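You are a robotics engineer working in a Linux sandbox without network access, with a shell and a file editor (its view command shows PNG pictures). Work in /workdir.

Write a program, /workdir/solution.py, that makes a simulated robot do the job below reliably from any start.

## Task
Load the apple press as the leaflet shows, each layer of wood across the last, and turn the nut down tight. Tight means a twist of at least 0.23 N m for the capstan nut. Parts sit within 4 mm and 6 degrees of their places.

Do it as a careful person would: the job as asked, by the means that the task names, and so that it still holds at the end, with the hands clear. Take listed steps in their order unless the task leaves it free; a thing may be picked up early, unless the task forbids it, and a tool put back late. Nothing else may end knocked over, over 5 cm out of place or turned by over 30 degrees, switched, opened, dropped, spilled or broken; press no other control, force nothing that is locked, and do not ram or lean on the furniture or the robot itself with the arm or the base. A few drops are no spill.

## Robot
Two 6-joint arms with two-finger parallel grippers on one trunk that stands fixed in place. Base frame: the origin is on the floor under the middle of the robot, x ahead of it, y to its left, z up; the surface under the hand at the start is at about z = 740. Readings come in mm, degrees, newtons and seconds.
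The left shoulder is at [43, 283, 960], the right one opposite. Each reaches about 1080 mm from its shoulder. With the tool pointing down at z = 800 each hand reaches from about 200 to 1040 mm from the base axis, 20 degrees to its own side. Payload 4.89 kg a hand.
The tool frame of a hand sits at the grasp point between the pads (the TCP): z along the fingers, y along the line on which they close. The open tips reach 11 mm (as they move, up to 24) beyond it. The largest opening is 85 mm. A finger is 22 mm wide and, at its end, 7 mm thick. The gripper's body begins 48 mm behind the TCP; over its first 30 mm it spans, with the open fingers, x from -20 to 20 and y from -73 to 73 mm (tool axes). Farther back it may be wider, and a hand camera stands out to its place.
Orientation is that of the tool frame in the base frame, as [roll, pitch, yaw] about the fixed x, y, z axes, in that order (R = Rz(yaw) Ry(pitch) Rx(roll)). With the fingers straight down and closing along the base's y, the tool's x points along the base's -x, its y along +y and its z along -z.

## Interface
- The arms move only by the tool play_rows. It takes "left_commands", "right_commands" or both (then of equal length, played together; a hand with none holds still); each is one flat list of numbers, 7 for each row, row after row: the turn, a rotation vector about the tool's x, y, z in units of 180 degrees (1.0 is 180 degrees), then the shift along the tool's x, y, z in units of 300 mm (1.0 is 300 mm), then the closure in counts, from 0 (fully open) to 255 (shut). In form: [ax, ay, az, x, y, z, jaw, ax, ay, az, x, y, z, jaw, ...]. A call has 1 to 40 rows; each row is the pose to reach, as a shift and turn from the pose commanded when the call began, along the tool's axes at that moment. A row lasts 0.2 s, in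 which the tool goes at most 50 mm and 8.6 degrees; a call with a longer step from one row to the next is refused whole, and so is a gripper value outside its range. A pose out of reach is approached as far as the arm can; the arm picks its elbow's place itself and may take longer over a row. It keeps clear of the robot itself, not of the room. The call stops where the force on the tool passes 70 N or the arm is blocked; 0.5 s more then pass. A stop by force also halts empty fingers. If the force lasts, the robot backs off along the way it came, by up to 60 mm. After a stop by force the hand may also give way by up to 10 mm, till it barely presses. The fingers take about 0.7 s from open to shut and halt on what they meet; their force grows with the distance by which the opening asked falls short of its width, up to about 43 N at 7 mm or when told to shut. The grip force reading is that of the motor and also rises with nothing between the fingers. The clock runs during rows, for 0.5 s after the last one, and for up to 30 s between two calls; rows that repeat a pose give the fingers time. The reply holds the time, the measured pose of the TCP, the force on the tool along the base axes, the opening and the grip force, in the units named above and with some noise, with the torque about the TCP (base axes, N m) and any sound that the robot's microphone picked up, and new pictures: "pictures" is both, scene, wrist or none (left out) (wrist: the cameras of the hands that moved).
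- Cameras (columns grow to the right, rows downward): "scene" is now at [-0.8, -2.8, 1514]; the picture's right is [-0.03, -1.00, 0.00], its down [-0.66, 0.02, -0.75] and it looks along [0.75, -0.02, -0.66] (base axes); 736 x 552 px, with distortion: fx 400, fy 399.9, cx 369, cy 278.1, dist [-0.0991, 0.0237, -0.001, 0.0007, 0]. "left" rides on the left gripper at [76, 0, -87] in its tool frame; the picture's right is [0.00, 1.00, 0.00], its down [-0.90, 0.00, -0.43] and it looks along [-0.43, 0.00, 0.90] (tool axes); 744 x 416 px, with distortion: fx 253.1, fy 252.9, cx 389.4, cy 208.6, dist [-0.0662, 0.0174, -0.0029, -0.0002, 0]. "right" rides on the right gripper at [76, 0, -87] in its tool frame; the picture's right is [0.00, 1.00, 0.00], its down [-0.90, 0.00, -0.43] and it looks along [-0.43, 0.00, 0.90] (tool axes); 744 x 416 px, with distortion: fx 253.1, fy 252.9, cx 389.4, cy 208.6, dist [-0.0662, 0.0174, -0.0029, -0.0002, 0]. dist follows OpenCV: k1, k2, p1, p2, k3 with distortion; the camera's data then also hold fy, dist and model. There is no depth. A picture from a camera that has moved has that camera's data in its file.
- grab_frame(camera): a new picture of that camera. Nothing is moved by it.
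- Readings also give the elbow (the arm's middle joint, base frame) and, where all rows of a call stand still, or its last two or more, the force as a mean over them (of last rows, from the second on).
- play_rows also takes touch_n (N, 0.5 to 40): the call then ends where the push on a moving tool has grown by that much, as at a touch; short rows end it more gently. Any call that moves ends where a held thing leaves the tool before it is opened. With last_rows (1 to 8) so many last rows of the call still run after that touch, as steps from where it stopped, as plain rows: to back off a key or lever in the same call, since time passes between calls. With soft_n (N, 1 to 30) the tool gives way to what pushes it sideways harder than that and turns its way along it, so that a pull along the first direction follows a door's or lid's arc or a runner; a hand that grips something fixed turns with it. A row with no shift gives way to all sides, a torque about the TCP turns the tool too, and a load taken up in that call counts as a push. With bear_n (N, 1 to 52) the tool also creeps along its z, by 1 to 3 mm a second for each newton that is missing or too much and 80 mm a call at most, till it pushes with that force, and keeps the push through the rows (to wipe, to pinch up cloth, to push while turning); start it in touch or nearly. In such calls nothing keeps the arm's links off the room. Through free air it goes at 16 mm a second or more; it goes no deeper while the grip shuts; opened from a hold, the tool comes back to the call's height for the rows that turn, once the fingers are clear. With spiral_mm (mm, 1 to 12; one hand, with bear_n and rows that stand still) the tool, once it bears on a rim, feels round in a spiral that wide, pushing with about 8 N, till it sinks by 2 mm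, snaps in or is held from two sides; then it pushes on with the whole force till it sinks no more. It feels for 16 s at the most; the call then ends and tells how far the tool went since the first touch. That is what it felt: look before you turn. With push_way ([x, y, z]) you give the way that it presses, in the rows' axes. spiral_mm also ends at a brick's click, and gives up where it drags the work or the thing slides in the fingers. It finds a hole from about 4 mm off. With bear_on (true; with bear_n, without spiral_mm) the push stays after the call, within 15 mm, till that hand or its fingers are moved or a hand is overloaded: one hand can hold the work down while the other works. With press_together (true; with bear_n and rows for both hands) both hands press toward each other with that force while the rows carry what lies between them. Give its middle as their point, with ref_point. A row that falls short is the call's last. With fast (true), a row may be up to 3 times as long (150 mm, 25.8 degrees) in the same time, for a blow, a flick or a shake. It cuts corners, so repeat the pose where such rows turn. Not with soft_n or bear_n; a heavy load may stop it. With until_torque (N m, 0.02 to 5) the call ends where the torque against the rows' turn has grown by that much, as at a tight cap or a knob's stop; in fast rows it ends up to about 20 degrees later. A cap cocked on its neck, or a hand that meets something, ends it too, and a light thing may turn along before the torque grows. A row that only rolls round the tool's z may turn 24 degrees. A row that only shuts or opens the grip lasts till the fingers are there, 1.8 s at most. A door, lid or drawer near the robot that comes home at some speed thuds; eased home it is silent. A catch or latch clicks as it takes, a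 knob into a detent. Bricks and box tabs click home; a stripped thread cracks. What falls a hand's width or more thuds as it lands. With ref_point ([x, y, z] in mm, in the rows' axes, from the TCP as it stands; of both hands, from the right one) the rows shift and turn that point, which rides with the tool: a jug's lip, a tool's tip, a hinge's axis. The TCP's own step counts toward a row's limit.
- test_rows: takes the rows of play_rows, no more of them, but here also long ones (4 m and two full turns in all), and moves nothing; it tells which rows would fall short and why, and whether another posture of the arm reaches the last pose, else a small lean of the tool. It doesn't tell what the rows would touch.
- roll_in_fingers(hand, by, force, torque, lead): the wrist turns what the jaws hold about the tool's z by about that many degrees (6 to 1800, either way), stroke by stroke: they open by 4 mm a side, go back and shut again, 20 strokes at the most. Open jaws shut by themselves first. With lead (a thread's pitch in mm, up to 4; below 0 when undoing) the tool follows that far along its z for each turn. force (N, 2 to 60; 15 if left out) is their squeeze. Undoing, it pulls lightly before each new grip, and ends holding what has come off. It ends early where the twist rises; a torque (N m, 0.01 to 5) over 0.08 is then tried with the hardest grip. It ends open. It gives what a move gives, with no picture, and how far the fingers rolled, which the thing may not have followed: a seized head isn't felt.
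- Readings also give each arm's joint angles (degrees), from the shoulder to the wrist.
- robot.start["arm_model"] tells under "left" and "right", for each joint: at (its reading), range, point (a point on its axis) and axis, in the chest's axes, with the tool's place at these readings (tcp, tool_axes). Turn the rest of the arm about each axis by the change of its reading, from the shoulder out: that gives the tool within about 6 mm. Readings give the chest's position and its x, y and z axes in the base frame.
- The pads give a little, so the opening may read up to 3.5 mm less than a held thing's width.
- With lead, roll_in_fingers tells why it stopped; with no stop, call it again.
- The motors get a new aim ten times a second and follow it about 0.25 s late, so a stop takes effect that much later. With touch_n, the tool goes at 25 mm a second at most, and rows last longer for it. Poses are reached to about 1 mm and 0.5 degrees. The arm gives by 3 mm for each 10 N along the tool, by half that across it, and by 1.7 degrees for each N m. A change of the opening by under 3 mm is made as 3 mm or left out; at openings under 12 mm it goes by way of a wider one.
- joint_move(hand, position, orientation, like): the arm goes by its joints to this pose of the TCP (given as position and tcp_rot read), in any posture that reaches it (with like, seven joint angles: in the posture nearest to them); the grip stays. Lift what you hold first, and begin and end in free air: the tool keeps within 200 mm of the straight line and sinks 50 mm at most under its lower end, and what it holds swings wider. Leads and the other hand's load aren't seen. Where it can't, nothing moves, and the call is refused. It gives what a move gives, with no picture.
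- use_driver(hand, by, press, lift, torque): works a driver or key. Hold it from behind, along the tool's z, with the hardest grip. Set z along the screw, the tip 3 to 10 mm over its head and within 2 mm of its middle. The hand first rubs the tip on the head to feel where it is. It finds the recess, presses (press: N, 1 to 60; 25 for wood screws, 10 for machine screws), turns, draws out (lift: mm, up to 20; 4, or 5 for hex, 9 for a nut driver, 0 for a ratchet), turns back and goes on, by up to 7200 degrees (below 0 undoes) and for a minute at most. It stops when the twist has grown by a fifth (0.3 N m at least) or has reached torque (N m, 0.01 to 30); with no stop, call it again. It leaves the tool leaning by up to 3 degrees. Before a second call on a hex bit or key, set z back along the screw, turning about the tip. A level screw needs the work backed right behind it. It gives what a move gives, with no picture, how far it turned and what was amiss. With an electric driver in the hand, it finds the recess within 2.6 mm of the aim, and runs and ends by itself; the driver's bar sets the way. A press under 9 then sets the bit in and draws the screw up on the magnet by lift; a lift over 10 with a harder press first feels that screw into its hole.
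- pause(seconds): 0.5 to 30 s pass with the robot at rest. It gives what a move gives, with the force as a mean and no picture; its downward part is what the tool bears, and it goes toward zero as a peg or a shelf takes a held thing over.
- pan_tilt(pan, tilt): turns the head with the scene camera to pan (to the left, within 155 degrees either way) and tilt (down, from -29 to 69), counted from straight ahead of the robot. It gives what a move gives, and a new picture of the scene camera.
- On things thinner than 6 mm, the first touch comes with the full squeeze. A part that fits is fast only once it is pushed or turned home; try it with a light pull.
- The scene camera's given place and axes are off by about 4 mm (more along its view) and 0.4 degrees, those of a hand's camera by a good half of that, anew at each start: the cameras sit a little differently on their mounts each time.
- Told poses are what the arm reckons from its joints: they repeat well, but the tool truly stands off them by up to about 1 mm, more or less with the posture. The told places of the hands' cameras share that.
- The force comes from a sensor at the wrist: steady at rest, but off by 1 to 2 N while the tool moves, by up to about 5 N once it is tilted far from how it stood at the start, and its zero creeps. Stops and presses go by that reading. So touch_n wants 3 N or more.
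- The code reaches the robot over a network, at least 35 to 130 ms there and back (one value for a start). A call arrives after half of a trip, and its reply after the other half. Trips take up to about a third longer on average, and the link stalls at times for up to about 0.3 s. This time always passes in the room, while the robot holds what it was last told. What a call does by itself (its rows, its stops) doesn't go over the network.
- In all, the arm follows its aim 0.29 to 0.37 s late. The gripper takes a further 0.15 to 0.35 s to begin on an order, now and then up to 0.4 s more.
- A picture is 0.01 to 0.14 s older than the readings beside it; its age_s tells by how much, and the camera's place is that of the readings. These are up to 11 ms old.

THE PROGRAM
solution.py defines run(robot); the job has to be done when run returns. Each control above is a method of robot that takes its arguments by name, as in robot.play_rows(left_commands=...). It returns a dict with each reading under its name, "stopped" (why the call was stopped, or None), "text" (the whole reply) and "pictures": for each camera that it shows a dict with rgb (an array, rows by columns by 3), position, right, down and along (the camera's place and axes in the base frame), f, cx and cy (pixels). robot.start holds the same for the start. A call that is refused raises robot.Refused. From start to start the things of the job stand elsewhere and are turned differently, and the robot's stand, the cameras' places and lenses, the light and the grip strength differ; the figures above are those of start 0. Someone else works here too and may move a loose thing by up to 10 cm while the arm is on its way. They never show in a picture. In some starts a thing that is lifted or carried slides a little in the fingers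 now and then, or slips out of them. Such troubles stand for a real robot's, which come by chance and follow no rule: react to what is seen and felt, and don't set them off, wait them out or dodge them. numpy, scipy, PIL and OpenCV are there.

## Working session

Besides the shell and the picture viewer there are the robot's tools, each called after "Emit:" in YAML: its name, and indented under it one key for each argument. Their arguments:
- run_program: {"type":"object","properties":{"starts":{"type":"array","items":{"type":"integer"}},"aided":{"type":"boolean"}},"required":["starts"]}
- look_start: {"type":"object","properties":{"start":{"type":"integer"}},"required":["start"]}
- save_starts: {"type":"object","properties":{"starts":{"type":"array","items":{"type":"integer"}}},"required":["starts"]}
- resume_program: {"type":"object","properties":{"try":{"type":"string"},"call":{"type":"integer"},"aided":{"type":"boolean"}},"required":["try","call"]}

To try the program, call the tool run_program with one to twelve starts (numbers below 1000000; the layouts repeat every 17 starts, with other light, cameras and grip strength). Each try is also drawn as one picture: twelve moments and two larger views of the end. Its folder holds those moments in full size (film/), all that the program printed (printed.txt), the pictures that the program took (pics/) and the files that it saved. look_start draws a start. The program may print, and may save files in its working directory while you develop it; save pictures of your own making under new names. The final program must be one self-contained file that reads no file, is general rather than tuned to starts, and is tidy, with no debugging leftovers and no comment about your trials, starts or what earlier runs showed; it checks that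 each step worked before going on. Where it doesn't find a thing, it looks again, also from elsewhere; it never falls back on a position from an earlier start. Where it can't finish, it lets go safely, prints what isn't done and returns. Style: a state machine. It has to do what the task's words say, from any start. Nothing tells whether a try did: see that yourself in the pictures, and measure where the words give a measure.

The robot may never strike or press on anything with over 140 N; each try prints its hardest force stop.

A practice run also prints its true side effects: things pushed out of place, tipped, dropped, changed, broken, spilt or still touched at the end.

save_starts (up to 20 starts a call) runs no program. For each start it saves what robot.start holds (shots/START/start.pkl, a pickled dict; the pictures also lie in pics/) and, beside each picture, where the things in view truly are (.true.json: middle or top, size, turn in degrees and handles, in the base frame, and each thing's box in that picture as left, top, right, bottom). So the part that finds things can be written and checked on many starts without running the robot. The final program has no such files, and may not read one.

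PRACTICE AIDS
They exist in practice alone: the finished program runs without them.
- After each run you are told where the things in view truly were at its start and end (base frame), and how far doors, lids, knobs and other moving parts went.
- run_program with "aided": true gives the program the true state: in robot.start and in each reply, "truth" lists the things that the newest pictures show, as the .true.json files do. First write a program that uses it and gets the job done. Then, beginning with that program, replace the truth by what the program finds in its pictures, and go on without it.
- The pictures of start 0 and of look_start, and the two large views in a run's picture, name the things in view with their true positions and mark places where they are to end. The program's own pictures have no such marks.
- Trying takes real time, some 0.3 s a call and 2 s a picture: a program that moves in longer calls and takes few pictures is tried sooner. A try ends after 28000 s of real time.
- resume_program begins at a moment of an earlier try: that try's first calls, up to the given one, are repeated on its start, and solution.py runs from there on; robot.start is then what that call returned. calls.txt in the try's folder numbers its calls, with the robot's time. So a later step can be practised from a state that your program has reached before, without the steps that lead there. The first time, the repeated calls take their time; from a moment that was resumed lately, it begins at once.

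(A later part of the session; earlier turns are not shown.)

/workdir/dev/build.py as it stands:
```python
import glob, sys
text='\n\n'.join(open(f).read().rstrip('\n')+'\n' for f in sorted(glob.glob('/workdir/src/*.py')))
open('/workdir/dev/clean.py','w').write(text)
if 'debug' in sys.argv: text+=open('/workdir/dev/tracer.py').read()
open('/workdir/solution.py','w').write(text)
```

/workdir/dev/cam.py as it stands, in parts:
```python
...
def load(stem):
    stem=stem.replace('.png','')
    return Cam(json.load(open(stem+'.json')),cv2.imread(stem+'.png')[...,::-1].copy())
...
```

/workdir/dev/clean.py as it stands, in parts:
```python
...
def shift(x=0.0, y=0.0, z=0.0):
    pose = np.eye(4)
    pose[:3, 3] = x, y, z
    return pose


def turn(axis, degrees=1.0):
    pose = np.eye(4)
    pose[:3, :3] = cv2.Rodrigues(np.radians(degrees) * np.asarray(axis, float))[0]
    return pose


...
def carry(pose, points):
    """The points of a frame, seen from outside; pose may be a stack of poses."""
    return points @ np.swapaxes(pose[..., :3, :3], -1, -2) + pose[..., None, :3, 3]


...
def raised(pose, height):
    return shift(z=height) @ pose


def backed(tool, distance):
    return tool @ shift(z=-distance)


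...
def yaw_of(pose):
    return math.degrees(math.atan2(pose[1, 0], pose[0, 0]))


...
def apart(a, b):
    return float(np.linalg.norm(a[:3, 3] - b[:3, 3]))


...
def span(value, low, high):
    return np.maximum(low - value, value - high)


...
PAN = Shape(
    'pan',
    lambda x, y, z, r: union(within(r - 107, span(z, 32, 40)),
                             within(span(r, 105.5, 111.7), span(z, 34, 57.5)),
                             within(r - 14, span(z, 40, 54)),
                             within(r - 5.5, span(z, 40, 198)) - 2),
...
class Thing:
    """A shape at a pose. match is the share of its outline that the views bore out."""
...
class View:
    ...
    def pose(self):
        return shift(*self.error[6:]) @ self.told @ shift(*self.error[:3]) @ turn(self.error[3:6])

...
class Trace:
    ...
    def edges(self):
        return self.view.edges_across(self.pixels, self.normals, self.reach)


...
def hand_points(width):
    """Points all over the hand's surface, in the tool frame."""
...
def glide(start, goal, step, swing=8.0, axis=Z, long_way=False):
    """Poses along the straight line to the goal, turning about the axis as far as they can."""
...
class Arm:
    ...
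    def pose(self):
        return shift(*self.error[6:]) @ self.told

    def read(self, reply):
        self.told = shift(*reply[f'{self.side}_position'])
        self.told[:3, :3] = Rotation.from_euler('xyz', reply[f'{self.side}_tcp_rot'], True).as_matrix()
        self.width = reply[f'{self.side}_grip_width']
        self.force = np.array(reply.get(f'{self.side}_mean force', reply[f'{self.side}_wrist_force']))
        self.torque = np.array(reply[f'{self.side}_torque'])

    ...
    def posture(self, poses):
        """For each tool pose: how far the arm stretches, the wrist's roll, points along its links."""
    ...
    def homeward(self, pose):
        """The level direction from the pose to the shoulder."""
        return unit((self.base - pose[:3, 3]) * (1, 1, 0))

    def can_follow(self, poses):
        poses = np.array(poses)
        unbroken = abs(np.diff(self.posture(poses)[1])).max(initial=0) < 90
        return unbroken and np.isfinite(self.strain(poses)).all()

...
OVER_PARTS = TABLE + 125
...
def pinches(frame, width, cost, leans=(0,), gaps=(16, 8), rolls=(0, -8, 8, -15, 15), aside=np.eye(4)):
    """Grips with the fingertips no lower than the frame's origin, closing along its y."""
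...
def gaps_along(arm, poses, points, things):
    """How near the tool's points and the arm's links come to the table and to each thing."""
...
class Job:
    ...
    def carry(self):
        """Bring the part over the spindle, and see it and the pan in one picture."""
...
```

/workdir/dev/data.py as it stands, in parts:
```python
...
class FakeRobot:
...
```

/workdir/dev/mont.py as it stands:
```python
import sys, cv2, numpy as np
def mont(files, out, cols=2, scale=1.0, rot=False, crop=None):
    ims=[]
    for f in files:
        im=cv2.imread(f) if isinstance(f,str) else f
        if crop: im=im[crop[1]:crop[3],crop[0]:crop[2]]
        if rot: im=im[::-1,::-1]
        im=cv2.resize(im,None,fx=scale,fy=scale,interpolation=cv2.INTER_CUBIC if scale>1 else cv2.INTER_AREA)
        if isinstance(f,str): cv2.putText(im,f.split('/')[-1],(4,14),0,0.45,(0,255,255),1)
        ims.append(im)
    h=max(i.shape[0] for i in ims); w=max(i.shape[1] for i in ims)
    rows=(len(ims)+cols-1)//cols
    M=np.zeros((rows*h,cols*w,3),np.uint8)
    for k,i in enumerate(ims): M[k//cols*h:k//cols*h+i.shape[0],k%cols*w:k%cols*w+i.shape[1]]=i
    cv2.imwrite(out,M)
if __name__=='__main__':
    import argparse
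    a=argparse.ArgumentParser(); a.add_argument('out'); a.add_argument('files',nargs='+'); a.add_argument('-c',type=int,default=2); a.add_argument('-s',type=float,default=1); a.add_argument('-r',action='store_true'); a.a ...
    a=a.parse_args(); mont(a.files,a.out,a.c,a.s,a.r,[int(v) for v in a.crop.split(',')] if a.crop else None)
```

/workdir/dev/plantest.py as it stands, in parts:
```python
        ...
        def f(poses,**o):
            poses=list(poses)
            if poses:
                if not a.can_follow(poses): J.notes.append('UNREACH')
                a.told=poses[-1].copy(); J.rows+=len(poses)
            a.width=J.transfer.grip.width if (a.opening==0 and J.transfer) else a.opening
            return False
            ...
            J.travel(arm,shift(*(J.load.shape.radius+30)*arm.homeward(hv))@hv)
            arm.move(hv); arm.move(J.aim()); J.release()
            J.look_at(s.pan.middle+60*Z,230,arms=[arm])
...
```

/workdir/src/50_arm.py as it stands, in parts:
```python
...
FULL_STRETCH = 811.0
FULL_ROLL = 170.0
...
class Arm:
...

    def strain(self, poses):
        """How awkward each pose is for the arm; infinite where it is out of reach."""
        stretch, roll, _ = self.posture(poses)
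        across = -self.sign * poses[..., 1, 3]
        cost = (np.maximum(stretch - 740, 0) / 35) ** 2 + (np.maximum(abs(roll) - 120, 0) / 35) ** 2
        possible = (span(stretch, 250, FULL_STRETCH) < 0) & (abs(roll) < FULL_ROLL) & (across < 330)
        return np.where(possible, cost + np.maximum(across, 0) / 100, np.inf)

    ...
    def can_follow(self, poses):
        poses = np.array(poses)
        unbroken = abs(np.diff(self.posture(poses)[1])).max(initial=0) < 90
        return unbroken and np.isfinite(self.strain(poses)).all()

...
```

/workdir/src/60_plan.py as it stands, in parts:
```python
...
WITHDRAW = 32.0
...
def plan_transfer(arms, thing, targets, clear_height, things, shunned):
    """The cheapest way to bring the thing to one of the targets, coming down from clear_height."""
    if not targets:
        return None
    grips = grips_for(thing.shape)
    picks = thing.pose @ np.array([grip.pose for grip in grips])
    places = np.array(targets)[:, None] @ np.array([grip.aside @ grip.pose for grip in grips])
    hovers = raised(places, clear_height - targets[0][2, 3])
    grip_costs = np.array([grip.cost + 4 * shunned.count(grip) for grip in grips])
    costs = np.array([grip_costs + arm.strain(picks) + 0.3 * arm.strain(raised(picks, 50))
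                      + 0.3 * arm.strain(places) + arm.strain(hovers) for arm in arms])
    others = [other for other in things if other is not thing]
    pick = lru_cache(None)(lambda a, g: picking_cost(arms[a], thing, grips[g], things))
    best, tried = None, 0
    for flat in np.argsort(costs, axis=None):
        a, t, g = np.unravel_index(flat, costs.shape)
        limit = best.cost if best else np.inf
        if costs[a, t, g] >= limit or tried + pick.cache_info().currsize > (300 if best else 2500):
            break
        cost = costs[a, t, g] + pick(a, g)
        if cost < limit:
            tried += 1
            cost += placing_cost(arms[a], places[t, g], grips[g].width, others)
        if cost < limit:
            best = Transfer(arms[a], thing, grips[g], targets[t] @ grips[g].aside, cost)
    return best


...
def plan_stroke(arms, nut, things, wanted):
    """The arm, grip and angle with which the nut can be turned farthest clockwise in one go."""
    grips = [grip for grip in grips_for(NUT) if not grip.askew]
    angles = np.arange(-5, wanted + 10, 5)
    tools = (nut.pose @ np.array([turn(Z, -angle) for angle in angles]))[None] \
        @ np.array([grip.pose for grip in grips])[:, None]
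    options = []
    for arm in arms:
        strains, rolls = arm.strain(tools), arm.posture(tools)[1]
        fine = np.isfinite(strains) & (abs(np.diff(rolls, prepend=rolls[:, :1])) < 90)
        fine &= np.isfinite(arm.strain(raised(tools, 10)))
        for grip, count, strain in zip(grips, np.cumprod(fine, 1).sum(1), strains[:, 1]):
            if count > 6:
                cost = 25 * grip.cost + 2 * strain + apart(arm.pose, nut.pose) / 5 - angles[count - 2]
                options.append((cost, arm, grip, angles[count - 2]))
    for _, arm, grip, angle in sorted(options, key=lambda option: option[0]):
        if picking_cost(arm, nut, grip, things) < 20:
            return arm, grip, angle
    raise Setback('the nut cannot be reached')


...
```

```bash
cd /workdir && sed -i 's/arm.move(hv); arm.move(J.aim()); J.release()/arm.move(hv); arm.move(J.aim()); J.release(); p.thing.pose=p.thing.pose@inverse(g.aside)/' dev/plantest.py; export OMP_NUM_THREADS=1 OPENBLAS_NUM_THREADS=1
(python3 dev/plantest.py 0 1 2 3 4 5 6 7 8 > w/s1.txt 2>&1 &) ; timeout 560 python3 dev/plantest.py 9 10 11 12 13 14 15 16 > w/s2.txt 2>&1; sleep 20; cat w/s1.txt w/s2.txt | cut -c1-400
```

```text
0 bag:r7(18,12) bag:l7(18,12) cage:l5(0,17) half:l8(22,16) half:l8(12,16) bloc:r6(12,16) bloc:r6(12,16) beam:r4(0,16) wash:r7(0,14) nut:r7(22,16) strokes 8 rows 1734 26
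1 bag:l7(18,12) bag:r7(18,12) cage:l5(0,17) half:l8(22,16) half:l11(32,16) bloc:r6(12,16) bloc:r6(12,16) beam:r5(12,16) wash:r11(7,14) nut:r3(12,16) strokes 8 rows 1699 17
2 bag:r5(18,12) bag:r7(18,12) cage:r10(0,17) half:r8(12,16) half:l10(22,16) bloc:r6(12,16) bloc:r7(12,16) beam:r5(0,16) wash:r8(0,14) nut:r4(12,16) strokes 9 rows 1732 27
3 bag:r7(18,12) bag:l9(18,12) cage:l6(0,17) half:l8(12,16) half:l10(22,16) bloc:r6(12,16) bloc:r7(12,16) beam:r5(0,16) wash:r7(7,14) nut:r4(12,16) strokes 8 rows 1728 20
4 bag:r6(18,12) bag:l7(18,12) cage:l4(0,17) half:l8(12,16) half:l8(12,16) bloc:r6(12,16) bloc:r8(12,16) beam:r4(0,16) wash:r5(0,14) nut:r3(0,16) strokes 9 rows 1755 30
5 bag:r5(18,12) bag:l7(18,12) cage:l5(0,17) half:l8(12,16) half:l8(22,16) bloc:r7(0,16) bloc:r6(12,16) beam:r4(0,16) wash:r8(13,14) nut:r4(12,16) strokes 12 rows 1798 27
6 bag:l7(18,12) bag:r7(18,12) cage:l7(0,17) half:l8(22,16) half:l19(32,16) bloc:r6(12,16) bloc:r7(12,16) beam:r6(22,16) wash:r11(13,14) nut:r7(22,16) UNREACH UNREACH UNREACH UNREACH UNREACH strokes 24 rows 2102 15
7 bag:l7(18,12) bag:r8(18,12) cage:l5(0,17) half:l8(12,16) half:l9(12,16) bloc:r6(12,16) bloc:r6(12,16) beam:r4(0,16) wash:r9(13,14) nut:r3(0,16) strokes 9 rows 1734 26
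9 bag:r6(18,12) bag:l9(18,12) cage:l5(0,17) half:l8(12,16) half:r11(32,16) bloc:r6(12,16) bloc:r6(12,16) beam:r4(0,16) wash:r7(0,14) nut:r4(0,16) strokes 12 rows 1741 27
10 bag:l7(18,12) bag:r8(18,12) cage:r5(0,17) half:r7(12,16) half:r8(12,16) bloc:l6(12,16) bloc:l7(0,16) beam:l5(0,16) wash:l6(0,14) nut:l3(0,16) strokes 9 rows 1766 25
11 bag:r5(18,12) bag:l7(18,12) cage:l5(0,17) half:l8(12,16) half:l8(12,16) bloc:r6(12,16) bloc:r6(12,16) beam:r5(0,16) wash:r10(0,14) nut:r3(0,16) strokes 12 rows 1705 31
12 bag:r6(18,12) bag:l8(18,12) cage:l6(0,17) half:l8(12,16) half:l10(22,16) bloc:r6(12,16) bloc:r6(12,16) beam:r5(12,16) wash:r7(0,14) nut:r4(12,16) strokes 8 rows 1751 23
13 bag:r5(18,12) bag:l6(18,12) cage:l6(0,17) half:l11(32,16) half:l18(32,16) bloc:r6(12,16) bloc:r8(12,16) beam:r6(22,16) wash:r7(7,14) nut:r3(12,16) strokes 8 rows 1673 17
14 bag:r8(18,12) bag:l8(18,12) cage:l4(0,17) half:l7(12,16) half:l8(12,16) bloc:r6(12,16) bloc:r7(12,16) beam:r5(12,16) wash:r8(13,14) nut:r4(12,16) strokes 8 rows 1770 25
15 bag:r5(18,12) bag:l7(18,12) cage:l8(0,17) half:l7(22,16) half:l10(32,16) bloc:r6(12,16) bloc:r6(12,16) beam:r6(22,16) wash:r9(7,14) nut:r5(12,16) SETBACK no free way for the right arm rows 1072 15
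16 bag:r7(18,12) bag:l8(18,12) cage:l7(0,17) half:l8(22,16) half:l12(32,16) bloc:r6(12,16) bloc:r7(12,16) beam:r24(23,16,a8) SETBACK no free way for the right arm rows 772 16
```

```bash
cd /workdir && export OMP_NUM_THREADS=1 OPENBLAS_NUM_THREADS=1; cat w/s1.txt | tail -1 | cut -c1-300; cat > w/t2.py <<'EOF'
import sys,traceback; sys.path.insert(0,'/workdir/dev')
import data; from data import *
orig=S.plan_route
def pr(arm,goal,things,load=None):
    try: return orig(arm,goal,things,load)
    except Setback:
        print('FAIL',[f.name for f in traceback.extract_stack()][-4:],file=sys.stderr)
        for e in (arm.pose,goal): print(e[:3,3].round(),e[:3,2].round(2),round(yaw_of(e)),[np.round(x) for x in arm.posture(e)[:2]],file=sys.stderr)
        widths = [arm.width] if load else [arm.width, arm.opening]
        points = np.vstack([hand_points(round(width))[::3] for width in widths]+ ([carry(load.pose, load.shape.edges[::2, :3])] if load else []))
        ends = [arm.pose, goal]
        at_ends = np.minimum(*(gaps_along(arm, [end], points, things) for end in ends))
        lowest = [carry(end, points)[:, 2].min() for end in ends]
        floor = OVER_PARTS if apart(*ends) > 120 else min(lowest)
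        print(widths,lowest,floor,file=sys.stderr)
        for inward, extra, about_tool, long_way in sorted(itertools.product((0, 60, 130), (0, 50, 110), (0,30), (0, 40)),key=sum):
            corners = [shift(*inward * arm.homeward(end)) @ raised(end, max(floor + extra - low, 0)) for end, low in zip(ends, lowest)]
            legs = [(arm.pose, corners[0], False), (*corners, long_way), (corners[1], goal, False)]
            axis = goal[:3, 2] if about_tool else Z
            poses = [pose for a, b, far_round in legs if far_round or not np.allclose(a, b) for pose in glide(a, b, 30 if load else 45, 8, axis, far_round) + [b]] or [goal]
            g=gaps_along(arm, poses, points, things); bad=g<np.minimum(at_ends-3,22)
            st,ro,_=arm.posture(np.array(poses))
            print(inward,extra,about_tool,long_way,arm.can_follow(poses),round(st.max()),round(abs(ro).max()),[((['table']+[t.shape.name for t in things])[i],round(g[i]),round(at_ends[i])) for i in np.where(bad)[0]],file=sys.stderr)
        raise
S.plan_route=pr
sys.argv=['x']+sys.argv[1:]
exec(open('/workdir/dev/plantest.py').read())
EOF
python3 w/t2.py 15 16 2>&1 | cut -c1-170
```

```text
8 bag:r6(18,12) bag:l8(18,12) cage:l6(0,17) half:l9(12,16) half:l10(22,16) bloc:r7(12,16) bloc:r6(12,16) beam:r5(0,16) wash:r10(13,14) nut:r4(0,16) strokes 8 rows 1792 24
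FAIL ['<module>', '<module>', 'travel', 'pr']
[ 819.  -60. 1022.] [ 0.12  0.3  -0.94] 120 [np.float64(727.0), np.float64(75.0)]
[835. -20. 998.] [-0.  0. -1.] 0 [np.float64(812.0), np.float64(-161.0)]
[85.3, 47] [np.float64(991.542100868324), np.float64(975.963551861986)] 975.963551861986
0 0 0 0 False 812 179 []
0 0 30 0 False 812 179 []
0 0 0 40 False 843 161 []
0 50 0 0 False 830 179 []
60 0 0 0 False 812 179 []
0 0 30 40 False 843 161 []
0 50 30 0 False 830 179 []
0 50 0 40 False 859 161 []
60 0 30 0 False 812 179 []
60 0 0 40 False 812 162 []
0 110 0 0 False 856 179 []
60 50 0 0 False 812 179 []
0 50 30 40 False 859 161 []
60 0 30 40 False 812 162 []
130 0 0 0 False 812 178 []
0 110 30 0 False 856 179 []
60 50 30 0 False 812 179 []
0 110 0 40 False 885 161 []
60 50 0 40 False 812 162 []
130 0 30 0 False 812 178 []
60 110 0 0 False 812 179 []
130 0 0 40 False 812 163 []
0 110 30 40 False 885 161 []
60 50 30 40 False 812 162 []
130 50 0 0 False 812 178 []
60 110 30 0 False 812 179 []
130 0 30 40 False 812 163 []
60 110 0 40 False 832 162 []
130 50 30 0 False 812 178 []
130 50 0 40 False 812 163 []
60 110 30 40 False 832 162 []
130 110 0 0 False 812 178 []
130 50 30 40 False 812 163 []
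130 110 30 0 False 812 178 []
130 110 0 40 False 812 163 []
130 110 30 40 False 812 163 []
15 bag:r5(18,12) bag:l7(18,12) cage:l8(0,17) half:l7(22,16) half:l10(32,16) bloc:r6(12,16) bloc:r6(12,16) beam:r6(22,16) wash:r9(7,14) nut:r5(12,16) SETBACK no free way f
FAIL ['<module>', 'grasp', 'travel', 'pr']
[ 933. -306.  871.] [ 0.1   0.18 -0.98] 60 [np.float64(754.0), np.float64(116.0)]
[ 953. -317.  821.] [-0.09  0.37 -0.92] 78 [np.float64(812.0), np.float64(91.0)]
[85.3, 50] [np.float64(847.9147306121165), np.float64(793.6579439998668)] 793.6579439998668
0 0 0 0 False 812 111 []
0 0 30 0 False 812 111 []
0 0 0 40 False 884 180 [('leaflet', 5, 8)]
0 50 0 0 False 819 111 []
60 0 0 0 False 812 116 []
0 0 30 40 False 851 180 []
0 50 30 0 False 819 111 []
0 50 0 40 False 890 180 []
60 0 30 0 False 812 116 []
60 0 0 40 False 824 179 []
0 110 0 0 False 832 116 []
60 50 0 0 False 812 116 []
0 50 30 40 False 854 180 []
60 0 30 40 False 812 180 []
130 0 0 0 False 812 116 []
0 110 30 0 False 832 116 []
60 50 30 0 False 812 116 []
0 110 0 40 False 904 180 []
60 50 0 40 False 831 179 []
130 0 30 0 False 812 116 []
60 110 0 0 False 812 116 []
130 0 0 40 False 812 178 []
0 110 30 40 False 867 180 []
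60 50 30 40 False 812 180 []
130 50 0 0 False 812 116 []
60 110 30 0 False 812 116 []
130 0 30 40 False 812 178 []
60 110 0 40 False 845 179 []
130 50 30 0 False 812 116 []
130 50 0 40 False 812 178 []
60 110 30 40 False 812 180 []
130 110 0 0 False 812 116 []
130 50 30 40 False 812 178 []
130 110 30 0 False 812 116 []
130 110 0 40 False 812 178 []
130 110 30 40 False 812 178 []
16 bag:r7(18,12) bag:l8(18,12) cage:l7(0,17) half:l8(22,16) half:l12(32,16) bloc:r6(12,16) bloc:r7(12,16) beam:r24(23,16,a8) SETBACK no free way for the right arm rows 77
```

```bash
cd /workdir && python3 - <<'EOF'
p='src/50_arm.py'; s=open(p).read()
s=s.replace('''    def strain(self, poses):
        """How awkward each pose is for the arm; infinite where it is out of reach."""''','''    def strain(self, poses, leeway=0.0):
        """How awkward each pose is for the arm; infinite where it is out of reach."""''')
s=s.replace('''        possible = (span(stretch, 250, FULL_STRETCH) < 0) & (abs(roll) < FULL_ROLL) & (across < 330)
''','''        possible = np.maximum(span(stretch, 250, FULL_STRETCH), abs(roll) - FULL_ROLL) < leeway
        possible &= across < 330 + 10 * leeway
''')
s=s.replace("return unbroken and np.isfinite(self.strain(poses)).all()","return unbroken and np.isfinite(self.strain(poses, leeway=4)).all()")
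open(p,'w').write(s)
p='src/60_plan.py'; s=open(p).read()
s=s.replace("fine &= np.isfinite(arm.strain(raised(tools, 10)))","fine &= np.isfinite(arm.strain(backed(tools, WITHDRAW)))")
s=s.replace("grip_costs + arm.strain(picks) + 0.3 * arm.strain(raised(picks, 50))","grip_costs + arm.strain(picks) + 0.15 * arm.strain(raised(picks, 50))\n                      + 0.15 * arm.strain(backed(picks, 45))")
open(p,'w').write(s)
EOF
python3 dev/build.py; export OMP_NUM_THREADS=1 OPENBLAS_NUM_THREADS=1; python3 dev/plantest.py 6 13 & python3 dev/plantest.py 15 16; wait
```

```text
15 bag:r5(18,12) bag:l7(18,12) cage:l8(0,17) half:l7(22,16) half:l10(32,16) bloc:r6(12,16) bloc:r6(12,16) beam:r6(22,16) wash:r9(7,14) nut:r5(12,16) strokes 12 rows 1904 15
6 bag:l7(18,12) bag:r7(18,12) cage:l7(0,17) half:l8(22,16) half:l19(32,16) bloc:r6(12,16) bloc:r7(12,16) beam:r6(22,16) wash:r11(13,14) nut:r7(22,16) strokes 24 rows 2119 15
13 bag:r5(18,12) bag:l6(18,12) cage:l6(0,17) half:l11(32,16) half:l18(32,16) bloc:r6(12,16) bloc:r8(12,16) beam:r6(22,16) wash:r7(7,14) nut:r3(12,16) strokes 8 rows 1704 16
16 bag:r7(18,12) bag:l8(18,12) cage:l7(0,17) half:l8(22,16) half:l12(32,16) bloc:r6(12,16) bloc:r7(12,16) beam:r24(33,16,a8) wash:r4(0,14) nut:r4(12,16) strokes 8 rows 1754 20
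```

```bash
cd /workdir && python3 - <<'EOF'
import sys; sys.path.insert(0,'/workdir/dev')
from data import *
r=FakeRobot(0); arm=Arm(r,'left')
pan=Thing(PAN,shift(729,-40,740))
for z in (40,73):
  for lean in (10,13.5,16,18,21):
    g=next(pinches(shift(0, 41, 14) @ turn(X, -lean), 48, 0, gaps=(12,), rolls=(0,), aside=shift(0,7,0)))
    tool=pan.pose@shift(z=z)@g.aside@g.pose
    print(z,lean,[round(gaps_along(arm,[raised(tool,h)],hand_points(w),[pan])[1],1) for w in (48,53) for h in (0,12,25,40,60,85)], [round(gaps_along(arm,[backed(tool,h)],hand_points(53),[pan])[1],1) for h in (16,32)])
EOF
python3 dev/build.py debug
```

```text
40 10 [np.float64(-3.8), np.float64(-3.8), np.float64(-3.8), np.float64(-3.8), np.float64(-3.8), np.float64(-2.7), np.float64(-3.8), np.float64(-3.8), np.float64(-3.8), np.float64(-3.8), np.float64(-3.8), np.float64(-3.0)] [np.float64(-3.8), np.float64(-3.6)]
40 13.5 [np.float64(-2.8), np.float64(-2.8), np.float64(-2.8), np.float64(-2.4), np.float64(-1.4), np.float64(0.2), np.float64(-3.1), np.float64(-3.1), np.float64(-3.1), np.float64(-2.9), np.float64(-2.2), np.float64(-0.8)] [np.float64(-0.4), np.float64(3.0)]
40 16 [np.float64(1.0), np.float64(1.0), np.float64(1.0), np.float64(1.3), np.float64(2.0), np.float64(3.0), np.float64(0.5), np.float64(0.5), np.float64(0.5), np.float64(0.5), np.float64(0.5), np.float64(1.2)] [np.float64(4.6), np.float64(8.9)]
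40 18 [np.float64(4.4), np.float64(4.5), np.float64(4.5), np.float64(4.5), np.float64(4.5), np.float64(4.9), np.float64(2.6), np.float64(2.6), np.float64(2.6), np.float64(2.6), np.float64(2.6), np.float64(2.9)] [np.float64(7.3), np.float64(12.1)]
40 21 [np.float64(2.9), np.float64(7.7), np.float64(7.7), np.float64(7.7), np.float64(7.7), np.float64(7.7), np.float64(2.8), np.float64(5.8), np.float64(5.8), np.float64(5.8), np.float64(5.8), np.float64(5.8)] [np.float64(11.3), np.float64(16.9)]
73 10 [np.float64(-3.8), np.float64(-3.8), np.float64(-3.8), np.float64(-3.3), np.float64(-1.4), np.float64(5.6), np.float64(-3.8), np.float64(-3.8), np.float64(-3.8), np.float64(-3.8), np.float64(-1.3), np.float64(3.3)] [np.float64(-3.8), np.float64(-1.5)]
73 13.5 [np.float64(-2.8), np.float64(-1.9), np.float64(-1.4), np.float64(-0.4), np.float64(1.6), np.float64(6.4), np.float64(-3.1), np.float64(-2.7), np.float64(-2.5), np.float64(-2.0), np.float64(1.7), np.float64(4.2)] [np.float64(0.2), np.float64(4.3)]
73 16 [np.float64(1.0), np.float64(1.5), np.float64(1.8), np.float64(2.3), np.float64(4.3), np.float64(7.1), np.float64(0.5), np.float64(0.5), np.float64(0.5), np.float64(0.5), np.float64(4.2), np.float64(4.9)] [np.float64(4.6), np.float64(8.9)]
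73 18 [np.float64(4.5), np.float64(4.5), np.float64(4.5), np.float64(4.5), np.float64(6.5), np.float64(7.6), np.float64(2.6), np.float64(2.6), np.float64(2.6), np.float64(2.6), np.float64(5.5), np.float64(5.5)] [np.float64(7.3), np.float64(12.1)]
73 21 [np.float64(7.7), np.float64(7.7), np.float64(7.7), np.float64(7.7), np.float64(8.6), np.float64(8.6), np.float64(5.8), np.float64(5.8), np.float64(5.8), np.float64(5.8), np.float64(6.6), np.float64(6.6)] [np.float64(11.3), np.float64(16.9)]
```

Emit:
run_program:
  starts: [17,23,27,33]
  aided: true

```text
start 17: the program ran to its end; ended at 907 s after 435 calls; force stops 0; side effects: none; picture: runs/016_start17/film.png
truly, at the start (base frame, mm): apple press pan middle [729.0, -40.0, 840.0], turned -94.0 degrees; slatted cage middle [826.0, 389.0, 790.0], turned -90.0 degrees; pomace bag middle [650.0, 188.0, 766.0], turned -90.0 degrees; pomace bag middle [805.0, -390.0, 766.0], turned -90.0 degrees; half-moon board middle [575.0, 357.0, 762.0], turned -135.0 degrees; press block middle [810.0, -210.0, 761.0], turned -90.0 degrees; half-moon board middle [812.0, 201.0, 763.0], turned 175.0 degrees; press block middle [810.0, -270.0, 761.0], turned -90.0 degrees; cross beam middle [705.0, -250.0, 760.0], turned -90.0 degrees; iron washer middle [698.0, -353.0, 753.0], turned 48.0 degrees; capstan nut middle [559.0, -361.0, 755.0], turned 114.0 degrees; block board middle [730.0, -320.0, 749.0], turned -90.0 degrees; cage board middle [728.0, 260.0, 745.0], turned -90.0 degrees
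truly, at the end (base frame, mm): apple press pan middle [729.0, -40.0, 840.0], turned -94.0 degrees; slatted cage middle [729.0, -41.0, 822.0], turned 152.0 degrees; pomace bag middle [730.0, -39.0, 796.0], turned -153.0 degrees; pomace bag middle [728.0, -44.0, 829.0], turned -35.0 degrees; half-moon board middle [761.0, -43.0, 859.0], turned -95.0 degrees; press block middle [726.0, -70.0, 883.0], turned -94.0 degrees; half-moon board middle [697.0, -37.0, 859.0], turned 87.0 degrees; press block middle [730.0, -12.0, 883.0], turned -93.0 degrees; cross beam middle [730.0, -42.0, 904.0], turned -94.0 degrees; iron washer middle [730.0, -41.0, 917.0], turned -96.0 degrees; capstan nut middle [729.0, -40.0, 936.0], turned 137.0 degrees
The bag is in its place.
The bag is in its place.
The cage is in its place.
The half-moon board is in its place.
The half-moon board is in its place.
The block is in its place.
grasp: the block is not between the fingers
The block is in its place.
The beam is in its place.
carry: stopped in row 4 (right hand): the held thing left the tool; the commanded pose is now the measured one
The washer is in its place.
The nut is in its place.
The nut is tight, at 0.37 N m.

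start 23: the program ran to its end; ended at 1321 s after 692 calls; force stops 0; side effects: none; picture: runs/016_start23/film.png
truly, at the start (base frame, mm): apple press pan middle [855.0, -30.0, 840.0], turned -94.0 degrees; slatted cage middle [868.0, 362.0, 792.0], turned 5.0 degrees; pomace bag middle [757.0, 177.0, 766.0], turned 85.0 degrees; pomace bag middle [898.0, -382.0, 766.0], turned -88.0 degrees; half-moon board middle [706.0, 370.0, 763.0], turned 57.0 degrees; press block middle [896.0, -202.0, 761.0], turned -88.0 degrees; half-moon board middle [967.0, 166.0, 763.0], turned 28.0 degrees; press block middle [899.0, -262.0, 761.0], turned -88.0 degrees; cross beam middle [769.0, -245.0, 760.0], turned -91.0 degrees; iron washer middle [797.0, -392.0, 753.0], turned 7.0 degrees; capstan nut middle [660.0, -362.0, 755.0], turned 38.0 degrees; cage board middle [830.0, 260.0, 745.0], turned -90.0 degrees; block board middle [821.0, -315.0, 749.0], turned -88.0 degrees
truly, at the end (base frame, mm): apple press pan middle [855.0, -31.0, 840.0], turned -94.0 degrees; slatted cage middle [854.0, -31.0, 822.0], turned 37.0 degrees; pomace bag middle [855.0, -28.0, 796.0], turned -34.0 degrees; pomace bag middle [852.0, -33.0, 829.0], turned -94.0 degrees; half-moon board middle [821.0, -29.0, 859.0], turned 86.0 degrees; press block middle [854.0, -1.0, 883.0], turned -93.0 degrees; half-moon board middle [885.0, -34.0, 859.0], turned -95.0 degrees; press block middle [850.0, -60.0, 883.0], turned -94.0 degrees; cross beam middle [854.0, -31.0, 904.0], turned 86.0 degrees; iron washer middle [854.0, -31.0, 917.0], turned 96.0 degrees; capstan nut middle [855.0, -31.0, 936.0], turned 29.0 degrees
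The bag is in its place.
The bag is in its place.
check: a part has left its place
search: a beam is not found
The bag is in its place.
The cage is in its place.
The half-moon board is in its place.
The half-moon board is in its place.
carry: stopped in row 5 (right hand): the held thing left the tool; the commanded pose is now the measured one
The block is in its place.
The block is in its place.
The beam is in its place.
The washer is in its place.
The nut is in its place.
screw: the fingers met something on the way to the nut
screw: the fingers met something on the way to the nut
The nut is tight, at 0.34 N m.

start 27: the program ran to its end; ended at 1000 s after 518 calls; force stops 1, the hardest at 346 N; side effects: none; picture: runs/016_start27/film.png
truly, at the start (base frame, mm): apple press pan middle [740.0, 30.0, 840.0], turned 90.0 degrees; slatted cage middle [648.0, -377.0, 790.0], turned -33.0 degrees; pomace bag middle [847.0, -188.0, 766.0], turned 90.0 degrees; pomace bag middle [695.0, 390.0, 766.0], turned 90.0 degrees; half-moon board middle [929.0, -363.0, 761.0], turned 179.0 degrees; press block middle [714.0, 199.0, 761.0], turned -87.0 degrees; half-moon board middle [643.0, -163.0, 763.0], turned -40.0 degrees; press block middle [635.0, 282.0, 761.0], turned -96.0 degrees; cross beam middle [794.0, 278.0, 760.0], turned -91.0 degrees; iron washer middle [829.0, 443.0, 753.0], turned 166.0 degrees; capstan nut middle [882.0, 297.0, 765.0], turned 48.0 degrees; small red t-shirt middle [489.0, 21.0, 772.0], its own corners (two of the hem, then the upper outer ends) [[574.0, 35.0, 742.0], [497.0, 17.0, 741.0], [441.0, 119.0, 741.0], [546.0, -53.0, 741.0]], the middle of its top edge [399.0, 48.0, 742.0], 21% lying open; apple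 press leaflet middle [470.0, 415.0, 873.0], turned 90.0 degrees; cage board middle [770.0, -260.0, 745.0], turned 90.0 degrees; block board middle [770.0, 320.0, 749.0], turned 90.0 degrees
truly, at the end (base frame, mm): apple press pan middle [742.0, 31.0, 840.0], turned 93.0 degrees; slatted cage middle [742.0, 31.0, 822.0], turned -41.0 degrees; pomace bag middle [740.0, 30.0, 829.0], turned -142.0 degrees; pomace bag middle [744.0, 31.0, 796.0], turned 36.0 degrees; half-moon board middle [774.0, 31.0, 859.0], turned -87.0 degrees; press block middle [742.0, 1.0, 883.0], turned -87.0 degrees; half-moon board middle [709.0, 29.0, 859.0], turned 93.0 degrees; press block middle [741.0, 61.0, 883.0], turned -87.0 degrees; cross beam middle [742.0, 30.0, 904.0], turned -87.0 degrees; iron washer middle [742.0, 30.0, 917.0], turned -50.0 degrees; capstan nut middle [742.0, 31.0, 936.0], turned -161.0 degrees; apple press leaflet middle [470.0, 415.0, 873.0], turned 90.0 degrees
The bag is in its place.
release: stopped in row 2 (right hand): the force on the tool passed its limit at 346 N (the readings are from after the stop); the commanded pose is now the measured one
The bag is in its place.
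The cage is in its place.
lower: the half-moon board does not go down
approach: the half-moon board is not where it was
search: a washer is not found
The half-moon board is in its place.
The half-moon board is in its place.
The block is in its place.
The block is in its place.
The beam is in its place.
choose: no way is found to take the washer
lower: the washer does not go down
The washer is in its place.
The nut is in its place.
The nut is tight, at 0.39 N m.

start 33: the program ran to its end; ended at 828 s after 427 calls; force stops 0; side effects: none; picture: runs/016_start33/film.png
truly, at the start (base frame, mm): apple press pan middle [809.0, -79.0, 840.0], turned -95.0 degrees; slatted cage middle [939.0, 302.0, 789.0], turned 166.0 degrees; pomace bag middle [703.0, 138.0, 766.0], turned -90.0 degrees; pomace bag middle [855.0, -440.0, 766.0], turned -90.0 degrees; half-moon board middle [674.0, 306.0, 763.0], turned -36.0 degrees; press block middle [801.0, -238.0, 761.0], turned -78.0 degrees; half-moon board middle [901.0, 103.0, 763.0], turned 170.0 degrees; press block middle [831.0, -323.0, 761.0], turned 66.0 degrees; cross beam middle [947.0, -281.0, 755.0], turned 85.0 degrees; iron washer middle [718.0, -406.0, 758.0], turned 74.0 degrees; capstan nut middle [680.0, -300.0, 765.0], turned -90.0 degrees; block board middle [780.0, -370.0, 749.0], turned -90.0 degrees; cage board middle [780.0, 210.0, 745.0], turned -90.0 degrees
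truly, at the end (base frame, mm): apple press pan middle [809.0, -79.0, 840.0], turned -95.0 degrees; slatted cage middle [808.0, -79.0, 822.0], turned 133.0 degrees; pomace bag middle [810.0, -77.0, 796.0], turned -155.0 degrees; half-moon board middle [842.0, -82.0, 859.0], turned -96.0 degrees; press block middle [810.0, -50.0, 883.0], turned -96.0 degrees; half-moon board middle [776.0, -75.0, 859.0], turned 84.0 degrees; press block middle [804.0, -108.0, 883.0], turned 85.0 degrees; cross beam middle [973.0, -282.0, 757.0], turned 91.0 degrees; iron washer middle [718.0, -406.0, 758.0], turned 74.0 degrees; capstan nut middle [680.0, -300.0, 765.0], turned -90.0 degrees
The bag is in its place.
The bag is in its place.
The cage is in its place.
The half-moon board is in its place.
The half-moon board is in its place.
The block is in its place.
The block is in its place.
carry: stopped in row 7 (right hand): the held thing left the tool; the commanded pose is now the measured one
approach: the beam is not where it was
grasp: the beam is not between the fingers
search: a beam is not found
survey: a beam is not found
choose: no way is found to take the beam
choose: no way is found to take the beam
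survey: a beam is not found
grasp: the beam is not between the fingers
Not done: placing a beam, placing a washer, placing a nut, tightening the nut
```

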